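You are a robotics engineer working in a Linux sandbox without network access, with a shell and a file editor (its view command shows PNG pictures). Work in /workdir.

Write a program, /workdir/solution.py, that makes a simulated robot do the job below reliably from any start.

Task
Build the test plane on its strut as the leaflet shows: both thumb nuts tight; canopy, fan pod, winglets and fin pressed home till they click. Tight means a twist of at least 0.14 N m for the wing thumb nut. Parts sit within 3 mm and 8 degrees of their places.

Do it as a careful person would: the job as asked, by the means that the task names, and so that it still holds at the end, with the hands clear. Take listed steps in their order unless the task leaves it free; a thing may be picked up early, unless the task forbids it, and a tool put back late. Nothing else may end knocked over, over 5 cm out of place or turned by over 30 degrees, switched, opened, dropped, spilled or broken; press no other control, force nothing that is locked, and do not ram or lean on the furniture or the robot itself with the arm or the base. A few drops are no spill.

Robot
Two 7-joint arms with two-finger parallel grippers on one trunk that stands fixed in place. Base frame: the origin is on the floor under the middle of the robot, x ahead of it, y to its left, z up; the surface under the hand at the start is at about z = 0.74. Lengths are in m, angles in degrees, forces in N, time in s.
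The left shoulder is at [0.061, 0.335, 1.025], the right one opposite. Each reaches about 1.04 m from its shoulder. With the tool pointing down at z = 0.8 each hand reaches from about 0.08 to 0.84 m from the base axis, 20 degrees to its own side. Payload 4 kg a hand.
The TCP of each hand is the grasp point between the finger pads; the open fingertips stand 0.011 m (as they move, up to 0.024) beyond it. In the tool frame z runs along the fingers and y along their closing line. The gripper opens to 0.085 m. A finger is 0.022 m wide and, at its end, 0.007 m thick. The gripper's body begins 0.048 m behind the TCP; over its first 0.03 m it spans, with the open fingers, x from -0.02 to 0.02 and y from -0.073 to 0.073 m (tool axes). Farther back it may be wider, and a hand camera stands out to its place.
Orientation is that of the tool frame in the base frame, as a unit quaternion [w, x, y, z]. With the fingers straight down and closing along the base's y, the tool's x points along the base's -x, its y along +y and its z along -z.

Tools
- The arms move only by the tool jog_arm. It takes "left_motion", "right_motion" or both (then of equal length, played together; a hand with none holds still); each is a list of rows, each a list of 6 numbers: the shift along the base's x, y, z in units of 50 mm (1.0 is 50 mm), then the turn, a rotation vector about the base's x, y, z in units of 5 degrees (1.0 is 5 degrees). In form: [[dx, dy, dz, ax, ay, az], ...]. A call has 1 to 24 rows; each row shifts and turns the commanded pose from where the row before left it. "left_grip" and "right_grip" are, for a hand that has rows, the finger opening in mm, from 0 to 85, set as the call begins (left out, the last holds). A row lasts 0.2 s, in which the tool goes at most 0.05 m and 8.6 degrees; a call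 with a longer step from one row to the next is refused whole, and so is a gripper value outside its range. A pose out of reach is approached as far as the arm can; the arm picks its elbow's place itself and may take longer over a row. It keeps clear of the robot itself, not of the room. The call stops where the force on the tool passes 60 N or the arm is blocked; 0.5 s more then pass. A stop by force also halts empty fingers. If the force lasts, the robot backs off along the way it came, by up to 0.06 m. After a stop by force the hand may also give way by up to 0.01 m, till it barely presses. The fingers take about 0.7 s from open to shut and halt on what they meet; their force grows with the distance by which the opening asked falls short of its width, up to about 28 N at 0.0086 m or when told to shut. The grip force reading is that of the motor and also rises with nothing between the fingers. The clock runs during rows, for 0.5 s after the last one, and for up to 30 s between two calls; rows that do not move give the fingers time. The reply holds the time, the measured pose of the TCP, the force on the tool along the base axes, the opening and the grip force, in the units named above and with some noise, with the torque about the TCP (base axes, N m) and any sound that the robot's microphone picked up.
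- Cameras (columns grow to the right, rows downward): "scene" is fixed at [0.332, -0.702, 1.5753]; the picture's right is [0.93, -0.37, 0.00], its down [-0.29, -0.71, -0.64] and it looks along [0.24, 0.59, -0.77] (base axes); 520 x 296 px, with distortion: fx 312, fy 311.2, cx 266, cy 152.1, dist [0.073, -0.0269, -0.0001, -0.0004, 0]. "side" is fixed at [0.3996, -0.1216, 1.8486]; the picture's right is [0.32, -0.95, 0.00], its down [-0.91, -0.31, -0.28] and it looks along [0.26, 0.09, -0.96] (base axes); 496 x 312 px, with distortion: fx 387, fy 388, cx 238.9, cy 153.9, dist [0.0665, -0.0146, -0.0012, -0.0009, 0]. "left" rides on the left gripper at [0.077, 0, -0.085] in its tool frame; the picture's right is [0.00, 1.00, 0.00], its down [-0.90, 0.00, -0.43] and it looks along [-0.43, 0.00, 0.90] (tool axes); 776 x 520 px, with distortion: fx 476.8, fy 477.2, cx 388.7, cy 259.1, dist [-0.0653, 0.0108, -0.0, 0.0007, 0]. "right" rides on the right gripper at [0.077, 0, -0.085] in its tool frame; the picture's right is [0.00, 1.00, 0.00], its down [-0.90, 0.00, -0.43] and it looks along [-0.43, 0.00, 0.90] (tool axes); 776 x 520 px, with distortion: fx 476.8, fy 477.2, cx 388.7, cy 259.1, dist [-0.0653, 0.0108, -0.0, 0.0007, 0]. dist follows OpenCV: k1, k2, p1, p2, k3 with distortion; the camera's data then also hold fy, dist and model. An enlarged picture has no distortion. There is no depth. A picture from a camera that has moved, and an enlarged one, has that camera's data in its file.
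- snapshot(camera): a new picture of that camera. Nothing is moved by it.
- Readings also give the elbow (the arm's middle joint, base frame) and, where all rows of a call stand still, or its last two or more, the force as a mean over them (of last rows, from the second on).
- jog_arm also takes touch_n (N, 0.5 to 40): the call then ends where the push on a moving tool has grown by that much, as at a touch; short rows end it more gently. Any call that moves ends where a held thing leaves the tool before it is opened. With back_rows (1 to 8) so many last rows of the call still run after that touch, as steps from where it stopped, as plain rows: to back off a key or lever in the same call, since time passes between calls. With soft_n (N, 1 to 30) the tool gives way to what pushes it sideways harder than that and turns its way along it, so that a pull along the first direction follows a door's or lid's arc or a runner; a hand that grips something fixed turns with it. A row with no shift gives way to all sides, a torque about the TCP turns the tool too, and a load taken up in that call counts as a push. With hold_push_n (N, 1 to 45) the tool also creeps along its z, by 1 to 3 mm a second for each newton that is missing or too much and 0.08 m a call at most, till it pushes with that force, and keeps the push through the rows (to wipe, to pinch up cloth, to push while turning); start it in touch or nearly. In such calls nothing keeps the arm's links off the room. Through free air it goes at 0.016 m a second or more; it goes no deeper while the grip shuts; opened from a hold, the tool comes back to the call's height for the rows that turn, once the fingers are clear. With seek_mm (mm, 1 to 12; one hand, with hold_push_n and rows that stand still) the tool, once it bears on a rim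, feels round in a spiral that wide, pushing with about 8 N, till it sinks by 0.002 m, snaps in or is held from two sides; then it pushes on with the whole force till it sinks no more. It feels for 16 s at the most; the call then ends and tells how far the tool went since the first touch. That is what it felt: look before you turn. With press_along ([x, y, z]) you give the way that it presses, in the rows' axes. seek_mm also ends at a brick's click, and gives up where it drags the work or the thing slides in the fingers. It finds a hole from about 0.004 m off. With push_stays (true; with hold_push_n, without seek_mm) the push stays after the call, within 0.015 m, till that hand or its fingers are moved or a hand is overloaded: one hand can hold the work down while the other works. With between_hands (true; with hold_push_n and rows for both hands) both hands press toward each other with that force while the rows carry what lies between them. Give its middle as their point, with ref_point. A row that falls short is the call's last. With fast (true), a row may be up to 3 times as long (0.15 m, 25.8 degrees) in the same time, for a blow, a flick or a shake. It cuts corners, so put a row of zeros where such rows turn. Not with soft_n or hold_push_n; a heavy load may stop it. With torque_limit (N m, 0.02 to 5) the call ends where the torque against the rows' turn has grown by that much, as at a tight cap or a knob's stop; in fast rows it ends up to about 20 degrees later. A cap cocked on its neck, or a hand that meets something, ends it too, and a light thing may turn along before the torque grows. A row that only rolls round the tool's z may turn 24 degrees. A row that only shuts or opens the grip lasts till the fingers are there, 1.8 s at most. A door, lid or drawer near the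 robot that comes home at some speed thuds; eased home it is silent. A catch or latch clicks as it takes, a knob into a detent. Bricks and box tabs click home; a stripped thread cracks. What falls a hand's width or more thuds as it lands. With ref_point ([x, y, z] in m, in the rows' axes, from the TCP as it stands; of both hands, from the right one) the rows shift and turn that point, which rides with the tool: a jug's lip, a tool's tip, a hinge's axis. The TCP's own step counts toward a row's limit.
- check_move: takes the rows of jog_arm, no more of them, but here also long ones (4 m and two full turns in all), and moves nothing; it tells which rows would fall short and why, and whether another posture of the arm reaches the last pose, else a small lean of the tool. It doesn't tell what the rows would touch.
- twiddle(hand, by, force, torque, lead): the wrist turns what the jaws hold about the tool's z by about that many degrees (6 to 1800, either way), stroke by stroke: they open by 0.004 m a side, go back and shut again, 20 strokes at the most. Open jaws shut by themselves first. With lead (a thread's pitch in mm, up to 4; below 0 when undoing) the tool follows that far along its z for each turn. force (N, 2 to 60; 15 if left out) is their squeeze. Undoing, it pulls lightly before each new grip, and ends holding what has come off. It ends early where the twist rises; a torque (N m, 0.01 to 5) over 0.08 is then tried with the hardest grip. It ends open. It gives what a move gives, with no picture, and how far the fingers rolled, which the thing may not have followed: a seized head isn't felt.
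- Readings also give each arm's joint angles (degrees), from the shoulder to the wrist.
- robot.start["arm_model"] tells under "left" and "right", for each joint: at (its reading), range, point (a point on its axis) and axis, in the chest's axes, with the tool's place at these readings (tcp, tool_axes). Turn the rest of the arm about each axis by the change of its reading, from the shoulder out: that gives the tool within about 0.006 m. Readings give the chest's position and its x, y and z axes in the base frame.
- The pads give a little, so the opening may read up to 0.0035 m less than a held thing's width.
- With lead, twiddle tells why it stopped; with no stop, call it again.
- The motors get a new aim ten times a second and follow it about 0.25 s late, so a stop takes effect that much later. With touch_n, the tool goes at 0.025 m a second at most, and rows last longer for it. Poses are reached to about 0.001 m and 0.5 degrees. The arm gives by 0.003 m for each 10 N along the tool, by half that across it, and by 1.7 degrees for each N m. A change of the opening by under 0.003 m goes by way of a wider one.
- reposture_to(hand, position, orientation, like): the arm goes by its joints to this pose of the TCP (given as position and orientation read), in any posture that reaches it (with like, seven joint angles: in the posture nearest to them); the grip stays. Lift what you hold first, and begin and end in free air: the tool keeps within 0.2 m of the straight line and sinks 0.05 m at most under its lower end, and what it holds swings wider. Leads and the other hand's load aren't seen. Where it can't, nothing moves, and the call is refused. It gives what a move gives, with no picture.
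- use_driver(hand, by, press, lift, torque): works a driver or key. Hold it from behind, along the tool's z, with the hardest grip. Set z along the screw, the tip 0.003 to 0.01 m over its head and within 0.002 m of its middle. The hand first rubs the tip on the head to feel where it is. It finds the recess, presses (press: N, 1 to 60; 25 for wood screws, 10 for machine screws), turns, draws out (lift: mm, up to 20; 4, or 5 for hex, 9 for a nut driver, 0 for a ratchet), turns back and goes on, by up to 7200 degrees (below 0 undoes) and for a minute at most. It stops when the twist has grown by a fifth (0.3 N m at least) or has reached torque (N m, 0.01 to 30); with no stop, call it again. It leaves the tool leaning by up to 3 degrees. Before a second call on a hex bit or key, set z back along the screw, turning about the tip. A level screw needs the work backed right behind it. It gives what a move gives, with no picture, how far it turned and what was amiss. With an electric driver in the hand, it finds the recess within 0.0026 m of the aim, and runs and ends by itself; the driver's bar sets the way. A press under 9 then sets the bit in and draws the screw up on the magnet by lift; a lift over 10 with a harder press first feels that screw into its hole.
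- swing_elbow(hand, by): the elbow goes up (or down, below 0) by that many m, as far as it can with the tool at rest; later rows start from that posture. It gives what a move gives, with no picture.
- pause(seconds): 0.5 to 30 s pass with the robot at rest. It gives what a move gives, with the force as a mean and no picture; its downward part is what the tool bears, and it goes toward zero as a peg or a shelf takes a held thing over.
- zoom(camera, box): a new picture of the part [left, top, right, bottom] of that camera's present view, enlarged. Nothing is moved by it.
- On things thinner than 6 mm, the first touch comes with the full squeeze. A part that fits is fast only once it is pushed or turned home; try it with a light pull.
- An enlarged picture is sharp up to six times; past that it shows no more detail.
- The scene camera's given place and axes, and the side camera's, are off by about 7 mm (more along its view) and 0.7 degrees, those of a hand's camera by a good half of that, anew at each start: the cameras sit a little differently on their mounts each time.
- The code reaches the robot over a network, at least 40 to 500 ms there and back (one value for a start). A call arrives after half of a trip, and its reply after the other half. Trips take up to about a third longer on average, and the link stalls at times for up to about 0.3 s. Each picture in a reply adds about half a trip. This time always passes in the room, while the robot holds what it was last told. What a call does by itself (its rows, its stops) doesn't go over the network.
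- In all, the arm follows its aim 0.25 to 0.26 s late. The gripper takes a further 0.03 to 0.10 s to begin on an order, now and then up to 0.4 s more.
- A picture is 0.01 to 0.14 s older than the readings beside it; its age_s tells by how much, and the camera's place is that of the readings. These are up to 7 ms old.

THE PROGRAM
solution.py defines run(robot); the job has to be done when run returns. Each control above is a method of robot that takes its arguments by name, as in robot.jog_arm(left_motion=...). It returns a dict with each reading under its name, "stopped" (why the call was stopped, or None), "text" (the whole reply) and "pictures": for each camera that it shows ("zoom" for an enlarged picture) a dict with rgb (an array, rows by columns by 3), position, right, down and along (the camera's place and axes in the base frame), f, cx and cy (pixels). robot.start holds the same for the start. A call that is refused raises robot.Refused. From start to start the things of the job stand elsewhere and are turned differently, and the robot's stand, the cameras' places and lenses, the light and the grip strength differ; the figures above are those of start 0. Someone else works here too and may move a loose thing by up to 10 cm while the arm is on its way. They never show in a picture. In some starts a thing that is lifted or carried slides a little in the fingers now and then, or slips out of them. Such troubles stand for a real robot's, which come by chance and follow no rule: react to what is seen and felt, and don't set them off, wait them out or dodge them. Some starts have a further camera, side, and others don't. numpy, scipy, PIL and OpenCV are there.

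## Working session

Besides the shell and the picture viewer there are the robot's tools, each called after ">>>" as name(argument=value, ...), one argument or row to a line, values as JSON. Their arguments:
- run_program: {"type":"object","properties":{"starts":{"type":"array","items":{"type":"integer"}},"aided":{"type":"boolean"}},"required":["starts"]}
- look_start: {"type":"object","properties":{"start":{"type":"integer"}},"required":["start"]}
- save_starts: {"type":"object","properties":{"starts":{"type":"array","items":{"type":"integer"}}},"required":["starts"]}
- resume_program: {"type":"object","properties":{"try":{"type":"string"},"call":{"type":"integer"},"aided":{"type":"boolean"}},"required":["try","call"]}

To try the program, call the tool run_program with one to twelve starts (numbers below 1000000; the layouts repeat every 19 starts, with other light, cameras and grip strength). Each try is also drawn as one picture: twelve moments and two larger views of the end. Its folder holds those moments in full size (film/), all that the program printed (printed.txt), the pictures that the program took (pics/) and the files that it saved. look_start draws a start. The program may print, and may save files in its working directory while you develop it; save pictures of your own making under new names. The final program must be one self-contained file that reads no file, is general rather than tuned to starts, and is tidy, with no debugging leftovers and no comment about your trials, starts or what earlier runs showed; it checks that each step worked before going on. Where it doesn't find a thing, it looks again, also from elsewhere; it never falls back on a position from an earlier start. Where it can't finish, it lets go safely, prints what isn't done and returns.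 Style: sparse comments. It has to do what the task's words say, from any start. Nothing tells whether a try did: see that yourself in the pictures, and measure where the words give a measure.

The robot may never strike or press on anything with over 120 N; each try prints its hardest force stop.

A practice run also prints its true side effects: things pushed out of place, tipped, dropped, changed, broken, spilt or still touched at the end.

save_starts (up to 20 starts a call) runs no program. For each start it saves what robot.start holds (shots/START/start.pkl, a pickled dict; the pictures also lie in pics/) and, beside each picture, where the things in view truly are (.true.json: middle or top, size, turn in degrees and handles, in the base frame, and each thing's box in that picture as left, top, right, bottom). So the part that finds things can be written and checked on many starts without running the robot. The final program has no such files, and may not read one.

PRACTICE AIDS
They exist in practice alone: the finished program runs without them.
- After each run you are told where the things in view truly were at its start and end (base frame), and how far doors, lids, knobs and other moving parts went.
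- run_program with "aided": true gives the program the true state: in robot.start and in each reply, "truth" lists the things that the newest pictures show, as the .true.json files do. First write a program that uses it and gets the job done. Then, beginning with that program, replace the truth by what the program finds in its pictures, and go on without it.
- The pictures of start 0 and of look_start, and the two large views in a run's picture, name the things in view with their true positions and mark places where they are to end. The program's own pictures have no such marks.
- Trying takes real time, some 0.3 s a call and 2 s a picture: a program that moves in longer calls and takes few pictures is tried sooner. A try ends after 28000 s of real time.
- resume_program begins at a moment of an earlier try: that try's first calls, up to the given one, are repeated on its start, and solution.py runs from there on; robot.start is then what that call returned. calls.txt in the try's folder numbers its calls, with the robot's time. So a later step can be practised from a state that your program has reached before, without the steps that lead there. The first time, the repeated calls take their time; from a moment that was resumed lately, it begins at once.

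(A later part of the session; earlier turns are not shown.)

```bash
cd /workdir && cat src/b_shapes.py && sed -n 1000,1210p runs/044_start102/log.txt | cut -c1-220
```

```text
# ------------------------------------------------- the kit, in mm, x forward

def blade(outline, half, colour):
    return Solid([(x, s * half, z) for x, z in outline for s in (1, -1)], colour)


def tube(x0, x1, z, r, colour, edges=True):
    return Solid([(x, a, z + b) for a, b, _ in ring(0, 0, 0, r, 24) for x in (x0, x1)], colour, edges)


def brick(half_x, half_y, height, corner, colour):
    return Shape([Solid(np.vstack([oblong(0, 0, z, half_x, half_y, corner) for z in (0, height)]), colour)])


def fuselage_shape():
    def rib(x, half, top, depth):
        section = (0.8, 0), (1, 0.3), (1, 0.7), (0.6, 1)
        return [(x, s * half * w, top - depth * d) for s in (1, -1) for w, d in section]

    body = (rib(-128, 9.5, 0, 15) + rib(-90, 17, 0, 26) + rib(-35, 24, 0, 36) + rib(138, 24, 0, 36)
            + rib(154, 20.5, -2, 31) + rib(166, 12, -6, 22))
    solids = [Solid(body, "white", False), Solid(rib(166, 12, -6, 22) + rib(177, 2, -15, 4), "orange", False),
              tube(-161, -128, -7, 5, "dark", False), box((-200.6, -160.9), 21.9, (-13.5, 0), "dark"),
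              box((46.2, 139.9), 15.9, (0, 5.3), "wood"), box(60.2, 34.5, (-80, -74), "white", False),
              box(20, 7, (-74, -30), "white", False)]
    for s in (1, -1):
        solids += [box(24, sorted((s * 20.9, s * 48.1)), (-6, 0.01), "white"),
                   rod(STUD_X, s * STUD_Y, [(0, 2), (21, 2)], "white", False, 8),
                   rod(TAIL_X, s * 16, [(0, 2), (4, 2), (8, 0.8)], "white", False, 8)]
    holes = [(-56.35, 0, 0, 12, 6.1), (-92.4, 0, 0, 12, 6.1), (-117.5, 0, 0, 3, 3), (58.8, 0, 5.3, 7.35, 12.3),
             (TRAY_X, 0, 5.3, 22.5, 11.8), (127.35, 0, 5.3, 7.3, 11.3), (TAIL_X, 0, 0, 10, 2.2)]
    return Shape(solids, [(oblong(*h), EZ) for h in holes], 2)


def wing_shape():
    def rib(y, front, back, thick):
        foil = (0, .3), (.03, 0), (1, 0), (1, .08), (.7, .6), (.45, .93), (.3, 1), (.15, .88), (.05, .62)
        return [(front + (back - front) * u, y, thick * v) for u, v in foil]

    root, band, tip = (25.1, -33.2, 7.9), (19.4, -28.6, 7.5), (17.3, -26.9, 7.3)
    solids = [Solid(rib(50, *root) + rib(-50, *root) + rib(112, *band) + rib(-112, *band), "white"),
              Solid(np.r_[oblong(-2.2, 0, 22.6, 20, 9, 3), oblong(-2.2, 0, 2, 21, 9.5, 3)], "white")]
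    marks = [(oblong(-2.1, 0, 22.6, 10, 2.8), EZ)]
    for s in (1, -1):
        solids += [Solid(rib(s * 112, *band) + rib(s * 135.2, *tip), "orange"),
                   box((-25.9, 16), sorted((s * 135.2, s * 147.2)), (0, 10.7), "orange")]
        marks += [(oblong(-4.1, s * 141.2, 10.7, 8.9, 2.6), EZ), (ring(0, s * STUD_Y, 9.2, 8.7), EZ),
                  (ring(0, s * STUD_Y, 9.2, 3, 12), EZ)]
    return Shape(solids, marks, 2)


def tailplane_shape():
    outline = (20.2, 22.1), (6.1, 62.3), (-18.1, 62.3), (-20.2, 22.1)
    plate = Solid([(x, s * y, z) for x, y in outline for s in (1, -1) for z in (0, 4.5)], "orange")
    return Shape([plate], [(oblong(0, 0, 4.5, 9.3, 2.2), EZ)] + [(ring(0, y, 4.5, 2.3, 12), EZ) for y in (16, -16)])


def canopy_shape():
    front = (0, 50.4, 18.8), (8, 50.4, 18.8), (15.5, 47.4, 18.4), (20.4, 40.6, 16.3), (23, 30, 7)
    rear = (0, 50.4, 18.8), (16, 49.5, 18.8), (20.4, 44.7, 16.3), (23, 37, 7)
    levels = [oblong(s * x / 2, 0, z, x / 2, y, 5.4) for s, end in ((1, front), (-1, rear)) for z, x, y in end]
    return Shape([Solid(np.vstack(levels), "navy")], [(oblong(0, 0, 0, 47.9, 16.4), -EZ)])


def servo_shape():
    ears = [box(x, 5.9, (15, 17.1), "dark") for x in ((-16, -11.4), (11.4, 16))]
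    labels = [box(8, y, (4, 11), "yellow", False) for y in ((-5.9, -5.8), (5.8, 5.9))]
    horn = [rod(5.5, 0, [(22.4, 5.7), (28, 5.7)], "dark"), rod(5.5, 0, [(28, 5.7), (29.5, 5.7)], "white")]
    return Shape(ears + labels + [box(11.4, 5.9, (0, 22.4), "dark")] + horn, gap=1)


def rack_shape():
    return Shape([box(24, (-152, 72), (0, 17), "dark")], [(oblong(0, 50.3, 17, 10, 3.5), EZ)], 2)


STUD_X, STUD_Y, TAIL_X, TRAY_X = 3.8, 38.0, -180.75, 93.05
DECK_HEIGHT, THREAD_PITCH = 80 * MM, 0.8 * MM
FUSELAGE, RACK = fuselage_shape(), rack_shape()
SHAPES = {
    "nose weight": brick(7, 11, 22, 0.3, "yellow"),
    "battery": brick(22, 11.5, 29.5, 1.5, "yellow"),
    "receiver": brick(7, 12, 29.6, 1.2, "green"),
    "servo": servo_shape(),
    "canopy": canopy_shape(),
    "tailplane": tailplane_shape(),
    "wing": wing_shape(),
    "thumb nut": Shape([rod(0, 0, [(3.5, 9.85), (11.6, 9.85)], "red", n=24), rod(0, 0, [(0, 6.2), (3.5, 6.2)], "red")],
                       [(ring(0, 0, 11.6, 2.9, 12), EZ)]),
    "winglet": Shape([blade([(-16, 6.3), (16, 6.3), (-7.8, 38.1), (-21.1, 38.1)], 2, "red"),
                      box(8, 2, (0, 6.3), "red")], gap=1),
    "fan pod": Shape([tube(-20, 14, 31, 15, "dark"), tube(14, 21.1, 31, 15.4, "orange"),
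                      box(13.7, 4.5, (10.4, 17), "dark"), box(9, 2.4, (0, 10.4), "dark")]),
    "aerial": Shape([rod(0, 0, [(9.6, 4.9), (24.5, 4.9), (29.3, 3.3)], "dark"),
                     rod(0, 0, [(29.3, 3.3), (54, 2.9), (56, 1.8)], "dark"),
                     rod(0, 0, [(0, 2.4), (9.6, 2.4)], "yellow")], gap=1),
    "fin": Shape([blade([(-20, 12.4), (20, 12.4), (-6, 68.5), (-24, 68.5)], 2, "navy"),
                  box(9, 2, (0, 12.4), "navy")], gap=1),
}
# Only these marks tell the top of a brick from its bottom.
LABELS = {"battery": Shape([box(1, 1, 1, edges=False)], [(ring(x, 0, 29.5, 1.55, 12), EZ) for x in (17.2, -17.2)]),
          "receiver": Shape([box(1, 1, 1, edges=False)], [(oblong(0, 0, 29.6, 2.5, 1.3), EZ)], 0.5)}


# ---------------------------------------------------------------- the hand

CAMERA_IN_TOOL = pose([0.0768, 0, -0.0843], turn(EY, -25.42) @ turn(EZ, 90))


def tip_beyond(opening):
    """How far the fingertips stand beyond the TCP (mm) at this opening (mm)."""
    return np.sqrt(57.15 ** 2 - (opening / 2 - 6) ** 2) - 32.4


@functools.cache
def gripper(opening, whole=True):
    """The fingers in the tool frame, with or without the wrist and camera behind them."""
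    w, tip = opening / 2, tip_beyond(opening)
    elbow = 68 + w * 0.12, -62 - w * 0.55

    def link(half, *outline):
        return [Solid([(x, s * y, z) for y, z in outline for x in (half, -half)], edges=False) for s in (1, -1)]

    pad = [(x * a, u, tip - h) for a, h in ((7, 0), (9.8, 1.2), (11, 4), (11, 37.5)) for x in (1, -1) for u in (0, 6.7)]
    solids = [Solid([(x, s * (w + u), z) for x, u, z in pad], edges=False) for s in (1, -1)]
    solids += link(13, (w + 6, tip - 6), (w + 12, tip - 6), (w + 14, tip - 12), (w + 14, tip - 40), (w + 6, tip - 40))
    solids += link(18, (w, tip - 38), (w + 14, tip - 38), (w + 32, tip - 45), (w + 33, tip - 56), elbow,
                   (elbow[0] - 6, elbow[1] - 10), (30, -100), (5, -85), (w - 1, tip - 50))
    if whole:
        camera = [(x, y, z) for x, z in ((63, -95), (89, -81), (100, -104), (73, -116), (38, -126), (38, -114))
                  for y in (21, -21)]
        solids += [box(19.5, 32, (-100, -49), edges=False), rod(0, 0, [(-98, 39), (-310, 44)], edges=False, n=12),
                   Solid(camera, edges=False), box((-57, 82), 47, (-168, -140), edges=False),
                   box((-56, -35), 20, (-120, -78), edges=False)]
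    return Shape(solids)
#645 t1537 jog_ r motion=16 -> [ 533.5 -113.9  971. ] tilt0 F [-0.1, 0.2, -0.1] w4.2 J [-5. 64.]
#646 t1538 jog_ r motion=4 -> [ 534.2 -114.9  888.4] tilt0 F [-0.9, -0.1, -0.6] w4.2 J [-4. 64.]
#647 picture v647 zoom
   hold winglet  [-0.3  0.8 -0. ] [-0. -0. -0.] true ([-0.3, -0.2, 0.2], 0, 0)
   fit aligned wing score 0.67 n212 moved [ 0.2 -0.4  0. ] [-0.  -0.  -0.1]
#648 t1540 jog_ r touch_n=8 motion=2 -> [ 535.3 -114.1  872.7] tilt0 F [-0.6, -0.7, 0.5] w4.2 J [-4. 64.]
#649 t1542 jog_ r touch_n=4 motion=6 -> [ 534.9 -114.6  865.2] tilt0 F [0.2, -0.2, -0.4] w4.2 J [-4. 64.] heard: snap stopped in row 6 (right hand): TOUCH; 
#650 t1543 jog_ r motion=1 grip=12.0 -> [ 534.9 -114.5  865.2] tilt0 F [0.2, 0.6, -1.0] w12.0 J [-4. 64.]
#651 t1545 jog_ r motion=6 -> [ 536.9 -115.9  936.6] tilt0 F [0.2, 0.3, 0.8] w12.0 J [-4. 64.]
== DONE winglet
-- state 651
== MOVE fan pod right mount w30 sqTrue tilt 0/0 cost 0.0 from [ 512.7 -529.6  740. ] [78.  0. -0.] to [ 675.8 -107.4  832.4] [90.  -0.3  0. ]
#652 t1549 jog_ r motion=11 grip=44.0 -> [ 512.2 -533.7  971.9] tilt0 F [-1.0, 0.2, 0.0] w44.0 J [  4. 104.]
#653 t1552 jog_ r motion=5 -> [ 513.4 -532.8  856.6] tilt0 F [0.2, -0.7, 0.0] w44.0 J [  3. 104.]
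#654 picture v654 zoom
   fit check fan pod score 0.88 n166 moved [ 0.4 -0.3  0. ] [-0.  -0.   0.5]
   alike 0.92 1909
#655 t1556 jog_ r touch_n=4 motion=9 -> [ 513.  -532.2  791.1] tilt0 F [-0.7, 0.0, 0.0] w44.0 J [  3. 105.]
#656 t1557 jog_ r touch_n=4 motion=2 -> [ 513.3 -532.5  786.2] tilt0 F [0.4, 0.0, 0.4] w44.0 J [  3. 105.]
#657 t1559 jog_ r motion=3 grip=0.0 -> [ 513.2 -532.8  786.2] tilt0 F [-0.6, -0.6, 1.0] w29.9 J [  3. 106.]
#658 t1564 jog_ r motion=18 -> [ 674.4 -110.2  971.8] tilt1 F [0.6, 0.1, -0.2] w0.3 J [-1. 71.] heard: thud stopped in row 18 (right hand): the held thing left the tool; 
!! TROUBLE a part slipped out of the fingers
!! step a part slipped out of the fingers
-- state 658
#659 t1564 jog_ r motion=12 -> [ 674.2 -111.4  972. ] tilt1 F [-0.5, -0.3, 0.6] w0.3 J [-1. 70.] stopped in row 1 (right hand): the held thing left the tool; 
#660 t1568 jog_ r motion=12 grip=85.0 -> [ 682.5 -108.4  969.5] tilt5 F [0.1, 0.0, -0.5] w85.0 J [ 14. -15.]
#661 t1570 repo r  -> [ 684.2 -110.9  969.9] tilt5 F [-0.2, -1.0, 0.0] w85.0 J [ -0. -19.]
#662 t1571 jog_ r motion=2 -> [ 684.1 -110.7  969.8] tilt5 F [-0.1, 0.7, 0.3] w85.0 J [  0. -19.]
#663 picture v663 zoom
   fit aligned wing score 0.92 n96 moved [0.6 0.1 0. ] [-0. -0. -0.]
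   fit in_place fan pod score 0.31 n127 moved [-0.   0.2  0.2] [-0.2 -0.3  0.1]
   fit in_place fan pod score 0.29 n129 moved [-0.1 -0.3 -0.4] [ 0.2 -0.4  0.1]
   fit in_place fan pod score 0.13 n127 moved [-0.2 -0.2 -0.4] [ 0.1 -0.4 -0. ]
   fit in_place fan pod score 0.07 n126 moved [-0. -0. -0.] [ 0.  0. -0.]
   alike 0.07 1701
#664 t1576 jog_ r motion=12 -> [ 298.2 -328.2 1052. ] tilt0 F [0.5, 0.0, -0.5] w85.0 J [ 4. -1.]
#665 t1580 jog_ l motion=20 grip=85.0 -> [636.1 -97.8 974.8] tilt15 F [0.2, 0.5, 0.5] w85.2 J [-30. 108.]
#666 t1583 repo l  -> [636.3 -97.6 970.7] tilt15 F [0.8, 0.4, -0.5] w85.2 J [ -2. 118.]
#667 t1584 jog_ l motion=2 -> [635.2 -96.7 964. ] tilt15 F [0.5, 0.8, -0.5] w85.2 J [ -2. 118.]
#668 picture v668 zoom
   fit aligned wing score 0.85 n165 moved [ 0.8 -0.   0. ] [-0.  -0.  -0.1]
   fit in_place fan pod score 0.23 n147 moved [-0.  -0.3  0.4] [-0.  -0.1  0. ]
   fit in_place fan pod score 0.26 n145 moved [-0.1  0.4 -0.4] [ 0.5 -0.   0. ]
   fit in_place fan pod score 0.23 n148 moved [-0.1 -0.4  0.6] [0.1 0.  0.1]
   fit in_place fan pod score 0.22 n150 moved [-0.1 -0.3  0.4] [-0.1 -0.   0. ]
   alike 0.06 1719
!! NOT SITS fan pod False ([0.561, -0.105, 0.838], -170.0, 63)
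!! NOT DONE fan pod
#669 t1590 jog_ l motion=21 -> [ 296.5  331.7 1055.4] tilt0 F [-0.3, -1.1, 0.6] w85.2 J [ 32. -10.]
#670 t1592 repo l  -> [ 299.3  330.5 1054.7] tilt0 F [0.0, 0.7, -0.2] w85.2 J [0. 0.]
#671 t1595 jog_ r motion=11 grip=85.0 -> [ 674.1 -109.8  970.7] tilt15 F [-0.1, -0.4, 0.2] w85.0 J [ -1. -25.]
#672 t1597 jog_ r motion=3 -> [ 675.1 -111.3  933.7] tilt15 F [-0.4, 0.0, -0.3] w85.0 J [ -1. -26.]
#673 picture v673 wide
  sightings fan pod 8 0 [[501.0, -95.0, 748.0]] true ([0.561, -0.105, 0.838], -170.0, 63)
  guesses [501. -95. 748.] [[0.0, 0.0], [0.0, 0.0]] 0.2s
#674 t1601 jog_ r motion=14 grip=85.0 -> [671.1 -59.2 969.6] tilt0 F [0.5, 0.1, 0.4] w85.0 J [-19.  62.]
#675 t1603 repo r  -> [671.2 -58.9 969.5] tilt0 F [-0.3, -0.5, -0.4] w85.0 J [-2. 66.]
#676 t1604 jog_ r motion=3 -> [673.9 -58.2 926.1] tilt0 F [0.3, 0.0, -0.7] w85.0 J [-2. 66.]
#677 picture v677 wide
  sightings fan pod 7 8 [[678.0, -101.0, 777.0], [678.0, -76.0, 826.0], [497.0, -162.0, 748.0], [681.0, -103.0, 802.0]] true ([0.561, -0.105, 0.838], -170.0, 63)
  guesses [ 678. -101.  777.] [[0.0, 0.0], [0.0, 0.0]] 0.3s
  guesses [678. -76. 826.] [[], [0.87, 0.86]] 0.9s
  guesses [ 497. -162.  748.] [[0.0, 0.0], [0.0, 0.0]] 0.6s
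#678 t1612 jog_ r motion=24 grip=85.0 -> [ 672.5 -160.1  970.4] tilt0 F [-0.2, -0.5, -0.1] w85.0 J [ 27. -89.]
#679 t1613 jog_ r motion=1 grip=85.0 -> [ 672.3 -163.7  970.3] tilt0 F [-0.7, 1.0, -0.2] w85.0 J [ 28. -96.]
#680 t1616 repo r  -> [ 674.5 -162.5  969.7] tilt0 F [0.5, -0.2, -0.9] w85.0 J [  -1. -106.]
#681 t1617 jog_ r motion=3 -> [ 674.1 -160.9  925.7] tilt0 F [-0.1, -0.2, 0.4] w85.0 J [  -0. -106.]
#682 picture v682 wide
  sightings fan pod 7 15 [[545.0, -109.0, 828.0], [482.0, -53.0, 748.0], [674.0, -72.0, 796.0], [759.0, 132.0, 749.0]] true ([0.561, -0.105, 0.838], -170.0, 63)
  guesses [ 545. -109.  828.] [[], [0.87, 0.87]] 1.0s
#683 t1624 jog_ r motion=24 grip=85.0 -> [549.1 -90.2 970.4] tilt5 F [-0.2, -0.2, -1.1] w85.0 J [-38.  37.]
#684 t1625 jog_ r motion=1 grip=85.0 -> [544.2 -86.4 970.7] tilt5 F [-0.1, 0.7, -0.6] w85.0 J [-40.  43.]
#685 t1628 repo r  -> [543.5 -86.1 970.1] tilt5 F [0.2, 0.7, -0.9] w85.0 J [-0. 60.]
#686 t1629 jog_ r motion=3 -> [542.5 -87.2 936.8] tilt5 F [-0.1, 0.0, 0.5] w85.0 J [-0. 59.]
#687 picture v687 zoom
#688 t1636 jog_ r motion=24 grip=85.0 -> [ 542.6 -138.9  969.7] tilt5 F [-0.5, -0.3, -0.2] w85.0 J [ 40. -89.]
#689 t1638 repo r  -> [ 543.4 -139.4  969.7] tilt5 F [0.3, -0.2, -0.9] w85.0 J [   1. -107.]
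#690 t1640 jog_ r motion=3 -> [ 542.7 -139.1  936.7] tilt5 F [0.1, -0.5, 0.0] w85.0 J [   1. -106.]
#691 picture v691 zoom
  sightings fan pod 2 2 [[562.0, -108.0, 835.0], [559.0, -118.0, 852.0], [570.0, -189.0, 748.0], [572.0, -157.0, 748.0]] true ([0.561, -0.105, 0.838], -170.0, 63)
  guesses [ 562. -108.  835.] [[], [0.89, 0.88]] 1.1s
== FOUND fan pod [ 563.2 -108.1  834.9] up [0.05 0.42 0.91] tilt 25 score 0.91 alike 0.97 4.7s true ([0.561, -0.105, 0.838], -170.0, 63)
== MOVE fan pod right mount w30 sqTrue tilt 27/15 cost 1.8 from [561.9 -98.4 813.9] [ 9.9 -2.7 24.7] to [ 675.8 -107.4  832.4] [90.  -0.3  0. ]
#692 t1650 jog_ r motion=15 grip=44.0 -> [ 584.9 -142.8  970.9] tilt27 F [-0.5, 0.7, -0.5] w43.9 J [-28.  -2.]
#693 t1652 repo r  -> [ 585.8 -142.3  969.4] tilt27 F [0.8, -0.2, 0.3] w43.9 J [0. 9.]
#694 t1654 jog_ r motion=3 -> [ 584.8 -143.7  916. ] tilt28 F [0.9, 0.4, -0.5] w43.9 J [ 0. 12.]
#695 picture v695 zoom
   fit check fan pod score 0.92 n161 moved [-0.8 -0.3  0.2] [0.  0.1 0.2]
   alike 0.28 34
#696 t1658 jog_ r touch_n=4 motion=9 -> [ 565.6 -120.7  860.1] tilt27 F [0.0, 0.1, -0.2] w43.9 J [-1. 14.]
#697 t1659 jog_ r touch_n=4 motion=2 -> [ 564.9 -119.4  854.9] tilt27 F [0.0, 0.2, 0.8] w43.9 J [-1. 14.]
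#698 t1660 jog_ r motion=1 -> [ 565.  -119.6  855. ] tilt27 F [0.0, 0.5, -0.5] w43.9 J [-1. 14.]
#699 t1661 jog_ r motion=1 -> [ 565.5 -118.3  855.8] tilt27 F [-0.3, -0.3, -0.4] w43.9 J [-1. 14.]
#700 t1663 jog_ r motion=3 grip=0.0 -> [ 565.6 -118.3  856. ] tilt27 F [0.2, 0.9, 1.3] w29.3 J [-1. 14.]
#701 t1667 jog_ r motion=19 -> [ 664.8 -113.8  969.8] tilt15 F [-0.9, -0.2, -1.0] w29.3 J [ 0. 66.]
#702 t1669 jog_ r motion=4 -> [ 677.3 -106.2  908.5] tilt15 F [-0.1, -0.5, -0.1] w29.3 J [ 0. 64.]
#703 picture v703 zoom
   hold fan pod  [-0.4  0.1 -0. ] [ 0. -0.  0.] true ([-1.3, -5.3, -1.3], 39, 0)
   fit aligned wing score 0.84 n316 moved [ 0.6 -0.3  0.1] [-0.  0. -0.]
#704 t1671 jog_ r touch_n=8 motion=2 -> [ 676.5 -103.5  891.4] tilt15 F [0.2, -0.4, -0.7] w29.3 J [ 0. 64.]
#705 t1673 jog_ r touch_n=4 motion=7 -> [ 677.1 -104.3  876.7] tilt14 F [-0.9, 0.3, 2.4] w29.3 J [-0. 63.]
#706 t1675 jog_ r hold_push_n=10 press_along=[-0.0, 0.0, -1.0] motion=6 -> [ 675.9 -104.1  873.4] tilt14 F [-5.2, -1.3, 8.9] w29.2 J [-0. 63.]
#707 t1677 jog_ r hold_push_n=16 press_along=[-0.0, 0.0, -1.0] motion=6 -> [ 675.5 -103.8  872. ] tilt14 F [-7.7, -1.3, 15.1] w29.2 J [-0. 63.]
#708 t1678 jog_ r touch_n=8 motion=2 -> [ 679.5 -104.4  881.1] tilt15 F [0.2, 0.9, 0.4] w29.2 J [ 0. 63.]
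#709 t1680 jog_ r touch_n=4 motion=7 -> [ 677.9 -104.8  875.3] tilt15 F [-1.3, 0.0, 1.8] w29.2 J [-0. 63.] stopped in row 5 (right hand): TOUCH; 
#710 t1682 jog_ r hold_push_n=10 press_along=[-0.0, 0.0, -1.0] motion=6 -> [ 677.  -104.7  873.8] tilt14 F [-6.0, -0.5, 8.9] w29.2 J [-0. 63.]
#711 t1684 jog_ r hold_push_n=16 press_along=[-0.0, 0.0, -1.0] motion=6 -> [ 675.8 -104.2  872.4] tilt14 F [-9.4, -0.4, 13.8] w29.2 J [-0. 63.]
#712 t1686 jog_ r touch_n=12 motion=5 -> [ 678.6 -105.1  892.7] tilt15 F [-0.8, 0.4, -0.4] w29.2 J [-0. 64.]
#713 picture v713 zoom
   hold fan pod !! SLID [-0.4  0.7 -1.7] [-0.  -0.3 -0. ] true ([-1.7, -5.6, -2.0], 43, 0)
   fit aligned wing score 0.86 n271 moved [ 0.7 -0.2  0. ] [-0. -0. -0.]
#714 t1688 jog_ r touch_n=8 motion=2 -> [ 677.  -106.5  879.4] tilt14 F [-0.1, -0.2, -0.8] w29.2 J [-0. 63.]
#715 t1689 jog_ r touch_n=4 motion=7 -> [ 677.1 -106.6  874.4] tilt14 F [-1.0, -0.3, 0.5] w29.2 J [-0. 63.] stopped in row 4 (right hand): TOUCH; 
#716 t1691 jog_ r hold_push_n=10 press_along=[-0.0, 0.0, -1.0] motion=6 -> [ 675.8 -106.3  872.4] tilt14 F [-6.0, -0.6, 8.2] w29.2 J [-0. 63.]
#717 t1693 jog_ r hold_push_n=16 press_along=[-0.0, 0.0, -1.0] motion=6 -> [ 675.4 -106.   872. ] tilt14 F [-8.8, -0.7, 16.7] w29.2 J [-0. 63.]
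#718 t1694 jog_ r touch_n=8 motion=2 -> [ 678.4 -105.1  877.2] tilt14 F [0.6, -0.6, -0.3] w29.2 J [-0. 63.]
#719 t1696 jog_ r touch_n=4 motion=7 -> [ 676.4 -104.6  873.7] tilt14 F [-0.6, -0.5, -0.6] w29.2 J [-0. 63.] stopped in row 4 (right hand): TOUCH; 
#720 t1698 jog_ r hold_push_n=10 press_along=[-0.0, 0.0, -1.0] motion=6 -> [ 676.3 -104.3  872.8] tilt14 F [-6.4, -0.9, 9.0] w29.2 J [-1. 63.]
#721 t1700 jog_ r hold_push_n=16 press_along=[-0.0, 0.0, -1.0] motion=6 -> [ 675.7 -103.7  872. ] tilt14 F [-8.6, -1.8, 15.8] w29.2 J [-0. 63.]
#722 t1702 jog_ r motion=1 grip=38.0 -> [ 676.  -104.1  871.4] tilt14 F [-0.1, 0.4, 0.4] w37.9 J [-0. 63.]
#723 t1704 jog_ r motion=6 -> [677.7 -86.2 927.4] tilt15 F [0.0, 1.0, -0.5] w37.9 J [-0. 65.]
#724 picture v724 zoom
   fit aligned wing score 0.88 n236 moved [ 0.5 -0.5  0.1] [-0. -0. -0.]
   fit in_place fan pod score 0.46 n158 moved [0.1 0.6 0.3] [-0.2 -0.9 -0.3]
   fit in_place fan pod score 0.42 n161 moved [-0.  -0.2 -0.6] [0.1 0.6 0.2]
   fit in_place fan pod score 0.29 n158 moved [-0.1 -0.   0.3] [ 0. -0.  0.]
   fit in_place fan pod score 0.26 n158 moved [ 0.1 -0.2 -0.5] [ 0.1  0.  -0. ]
   alike 0.6 1831
#725 t1708 jog_ r motion=14 -> [ 303.7 -331.  1043.8] tilt1 F [-0.1, 0.3, 0.3] w37.9 J [12. -3.]
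#726 t1710 repo r  -> [ 300.6 -330.2 1054.4] tilt0 F [0.3, -0.1, 0.7] w37.9 J [0. 0.]
#727 t1715 jog_ l motion=23 grip=85.0 -> [635.2 -91.6 969.1] tilt15 F [0.6, 0.2, -0.4] w85.2 J [-38. 130.]
#728 t1718 repo l  -> [634.4 -90.1 970.3] tilt15 F [1.3, -0.2, 0.7] w85.2 J [  0. 144.]
#729 t1719 jog_ l motion=2 -> [634.6 -90.1 960.4] tilt15 F [0.9, -1.0, 1.1] w85.2 J [  0. 144.]
#730 picture v730 zoom
   fit aligned wing score 0.90 n139 moved [ 0.8 -0.6  0. ] [-0. -0. -0.]
   fit in_place fan pod score 0.47 n133 moved [ 0.5  0.1 -0.5] [-0.1  1.  -0.1]
   fit in_place fan pod score 0.35 n152 moved [ 0.5 -0.  -0.1] [ 0.   1.2 -0.1]
   fit in_place fan pod score 0.28 n156 moved [ 0.7  0.1 -0.6] [-0.1  0.7 -0.2]
   fit in_place fan pod score 0.17 n165 moved [ 0.8 -0.  -0.2] [ 0.   0.1 -0.1]
   alike 0.84 1748
#731 t1725 jog_ l motion=24 -> [ 299.9  331.1 1053.5] tilt0 F [-0.1, 0.5, -0.4] w85.2 J [ 38. -12.]
#732 t1728 repo l  -> [ 299.6  330.8 1055. ] tilt0 F [-0.7, 0.8, -0.5] w85.2 J [1. 0.]
#733 t1732 jog_ r motion=11 grip=85.0 -> [ 687.1 -109.4  971.5] tilt5 F [0.8, -0.2, -0.1] w84.8 J [ -4. -21.]
#734 t1734 jog_ r motion=2 -> [ 685.9 -109.2  970. ] tilt5 F [0.5, 0.2, 0.2] w84.8 J [ -4. -21.]
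#735 picture v735 zoom
   fit aligned wing score 0.86 n111 moved [0.6 0.1 0. ] [-0. -0. -0.]
   fit in_place fan pod score 0.49 n130 moved [ 0.3 -0.3 -0.4] [0.2 0.2 0.2]
   fit in_place fan pod score 0.39 n126 moved [ 0.2 -0.   0. ] [-0.  -0.   0.2]
   fit in_place fan pod score 0.36 n126 moved [ 0.1 -0.2 -0.2] [ 0.1 -0.1  0.1]
   fit in_place fan pod score 0.29 n126 moved [ 0.1 -0.  -0.1] [ 0.  -0.3  0.1]
   alike 0.91 1698
!! NOT SITS fan pod False ([0.67, -0.106, 0.852], -90.0, 45)
!! NOT DONE fan pod
!! TROUBLE the fan pod is not home
!! step the fan pod is not home
-- state 735
#736 t1738 jog_ r motion=12 -> [ 300.4 -325.9 1054.2] tilt0 F [0.3, 0.0, 0.0] w84.8 J [-0. -0.]
#737 t1744 jog_ l motion=23 grip=85.0 -> [636.6 -88.3 968.9] tilt15 F [-0.3, 0.2, 0.7] w85.2 J [-37. 130.]
#738 t1746 repo l  -> [635.1 -89.8 970.4] tilt15 F [-0.7, -0.5, -0.6] w85.2 J [  1. 144.]
#739 t1747 jog_ l motion=2 -> [634.6 -90.8 962.4] tilt15 F [1.2, 0.1, -0.6] w85.2 J [  1. 144.]
#740 picture v740 zoom
   fit aligned wing score 0.88 n139 moved [ 0.9 -0.9  0. ] [-0. -0. -0.]
   fit in_place fan pod score 0.46 n133 moved [ 0.6 -0.  -0.1] [-0.   0.8 -0.2]
   fit in_place fan pod score 0.34 n152 moved [ 0.7 -0.  -0.2] [ 0.   0.6 -0.2]
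   fit in_place fan pod score 0.33 n155 moved [ 0.7 -0.  -0.3] [-0.   1.  -0.2]
   fit in_place fan pod score 0.21 n162 moved [ 0.9 -0.  -0.2] [ 0.   0.3 -0.2]
   alike 0.83 1742
#741 t1754 jog_ l motion=24 -> [ 300.3  330.8 1055.8] tilt0 F [0.3, 0.0, 0.2] w85.2 J [ 38. -13.]
#742 t1757 repo l  -> [ 298.9  330.6 1054.5] tilt0 F [-0.1, -0.4, -0.1] w85.2 J [ 2. -0.]
#743 t1760 jog_ r motion=11 grip=85.0 -> [ 682.9 -108.9  968.1] tilt5 F [0.6, -0.2, -0.1] w84.8 J [ -4. -21.]
#744 t1761 jog_ r motion=2 -> [ 684.  -109.   967.8] tilt5 F [-0.6, -0.4, 0.2] w84.8 J [ -4. -21.]
#745 picture v745 zoom
   fit aligned wing score 0.86 n110 moved [0.8 0.1 0. ] [-0. -0. -0.]
   fit in_place fan pod score 0.49 n128 moved [ 0.3 -0.1 -0.1] [0.1 0.2 0.2]
   fit in_place fan pod score 0.39 n126 moved [ 0.3 -0.  -0. ] [ 0.  -0.   0.2]
   fit in_place fan pod score 0.36 n126 moved [ 0.1 -0.2 -0.3] [ 0.1 -0.1  0.1]
   fit in_place fan pod score 0.29 n126 moved [ 0.1 -0.  -0.1] [ 0.  -0.3  0.1]
   alike 0.89 1704
!! NOT SITS fan pod False ([0.67, -0.106, 0.852], -90.0, 45)
!! NOT DONE fan pod
#746 t1763 jog_ r motion=3 grip=85.0 -> [ 678.2 -107.2  969.3] tilt15 F [0.3, 0.0, 0.4] w84.8 J [ -2. -26.]
#747 t1764 jog_ r motion=3 -> [ 678.4 -106.6  934.2] tilt15 F [0.2, -0.7, 0.2] w84.8 J [ -2. -26.]
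#748 picture v748 wide
  sightings fan pod 7 0 [] true ([0.67, -0.106, 0.852], -90.0, 45)
#749 t1768 jog_ r motion=14 grip=85.0 -> [661.4 -60.4 970.1] tilt5 F [0.3, 0.1, -0.1] w84.8 J [-22.  58.]
#750 t1770 repo r  -> [661.1 -61.2 969.4] tilt5 F [-0.5, 0.6, -0.2] w84.8 J [-2. 65.]
#751 t1772 jog_ r motion=3 -> [659.7 -61.4 927.1] tilt5 F [0.6, 0.6, 0.3] w84.8 J [-2. 65.]
#752 picture v752 wide
  sightings fan pod 7 7 [[674.0, -108.0, 847.0], [688.0, -178.0, 748.0], [679.0, -76.0, 823.0], [684.0, -107.0, 879.0]] true ([0.67, -0.106, 0.852], -90.0, 45)
  guesses [ 674. -108.  847.] [[], [0.77, 0.76]] 1.0s
#753 t1775 jog_ r motion=3 grip=85.0 -> [664.4 -80.6 966.3] tilt6 F [-0.5, 0.0, -0.2] w84.8 J [-0. 65.]
#754 t1776 jog_ r motion=2 -> [664.3 -81.5 952.5] tilt6 F [0.2, -0.7, -0.6] w84.8 J [-0. 65.]
#755 picture v755 zoom
#756 t1782 jog_ r motion=24 grip=85.0 -> [ 674.6 -133.2  969.2] tilt5 F [0.5, -0.9, -0.4] w84.8 J [ 24. -97.]
#757 t1784 repo r  -> [ 674.5 -133.7  969.5] tilt5 F [0.0, -0.7, 0.8] w84.8 J [   1. -105.]
#758 t1785 jog_ r motion=2 -> [ 674.2 -133.8  955. ] tilt5 F [0.3, 0.4, 0.7] w84.8 J [   1. -104.]
#759 picture v759 zoom
  sightings fan pod 3 1 [[674.0, -110.0, 851.0], [675.0, -85.0, 807.0]] true ([0.67, -0.106, 0.852], -90.0, 45)
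  guesses [ 674. -110.  851.] [[], [0.83, 0.81]] 1.2s
== FOUND fan pod [ 675.6 -105.   850.3] up [0.02 0.01 1.  ] tilt 2 score 0.91 alike 0.92 5.1s true ([0.67, -0.106, 0.852], -90.0, 45)
== MOVE fan pod right mount w30 sqTrue tilt 2/0 cost 0.4 from [ 675.3 -105.1  827.1] [89.9 -1.3  0.8] to [ 675.8 -107.4  832.4] [90.  -0.3  0. ]
#760 t1795 jog_ r motion=2 grip=44.0 -> [ 675.5 -108.8  970.7] tilt2 F [-0.5, -0.2, 1.1] w44.3 J [   3. -108.]
#761 t1796 jog_ r motion=2 -> [ 675.  -111.   944.2] tilt2 F [1.1, 0.1, 0.0] w44.3 J [   3. -108.]
#762 picture v762 zoom
   fit check fan pod score 0.90 n168 moved [-0.2  0.2 -0. ] [-0.  -0.  -0.4]
   alike 0.0 0
#763 t1800 jog_ r touch_n=4 motion=9 -> [ 676.7 -108.3  877.6] tilt2 F [0.0, -0.4, 0.4] w44.3 J [   3. -108.]
#764 t1801 jog_ r touch_n=4 motion=2 -> [ 676.2 -108.8  873.4] tilt2 F [-0.5, -0.3, 0.4] w44.3 J [   3. -108.]
#765 t1803 jog_ r motion=3 grip=0.0 -> [ 676.2 -108.4  873.4] tilt2 F [0.1, -1.0, -0.3] w28.8 J [   3. -108.]
#766 t1805 jog_ r motion=9 -> [ 676.5 -111.4  968.9] tilt0 F [0.1, -1.6, -1.0] w28.8 J [   5. -108.]
#767 t1807 jog_ r motion=4 -> [ 676.6 -109.8  905.6] tilt0 F [0.2, 0.7, -0.2] w28.8 J [   5. -107.]
```

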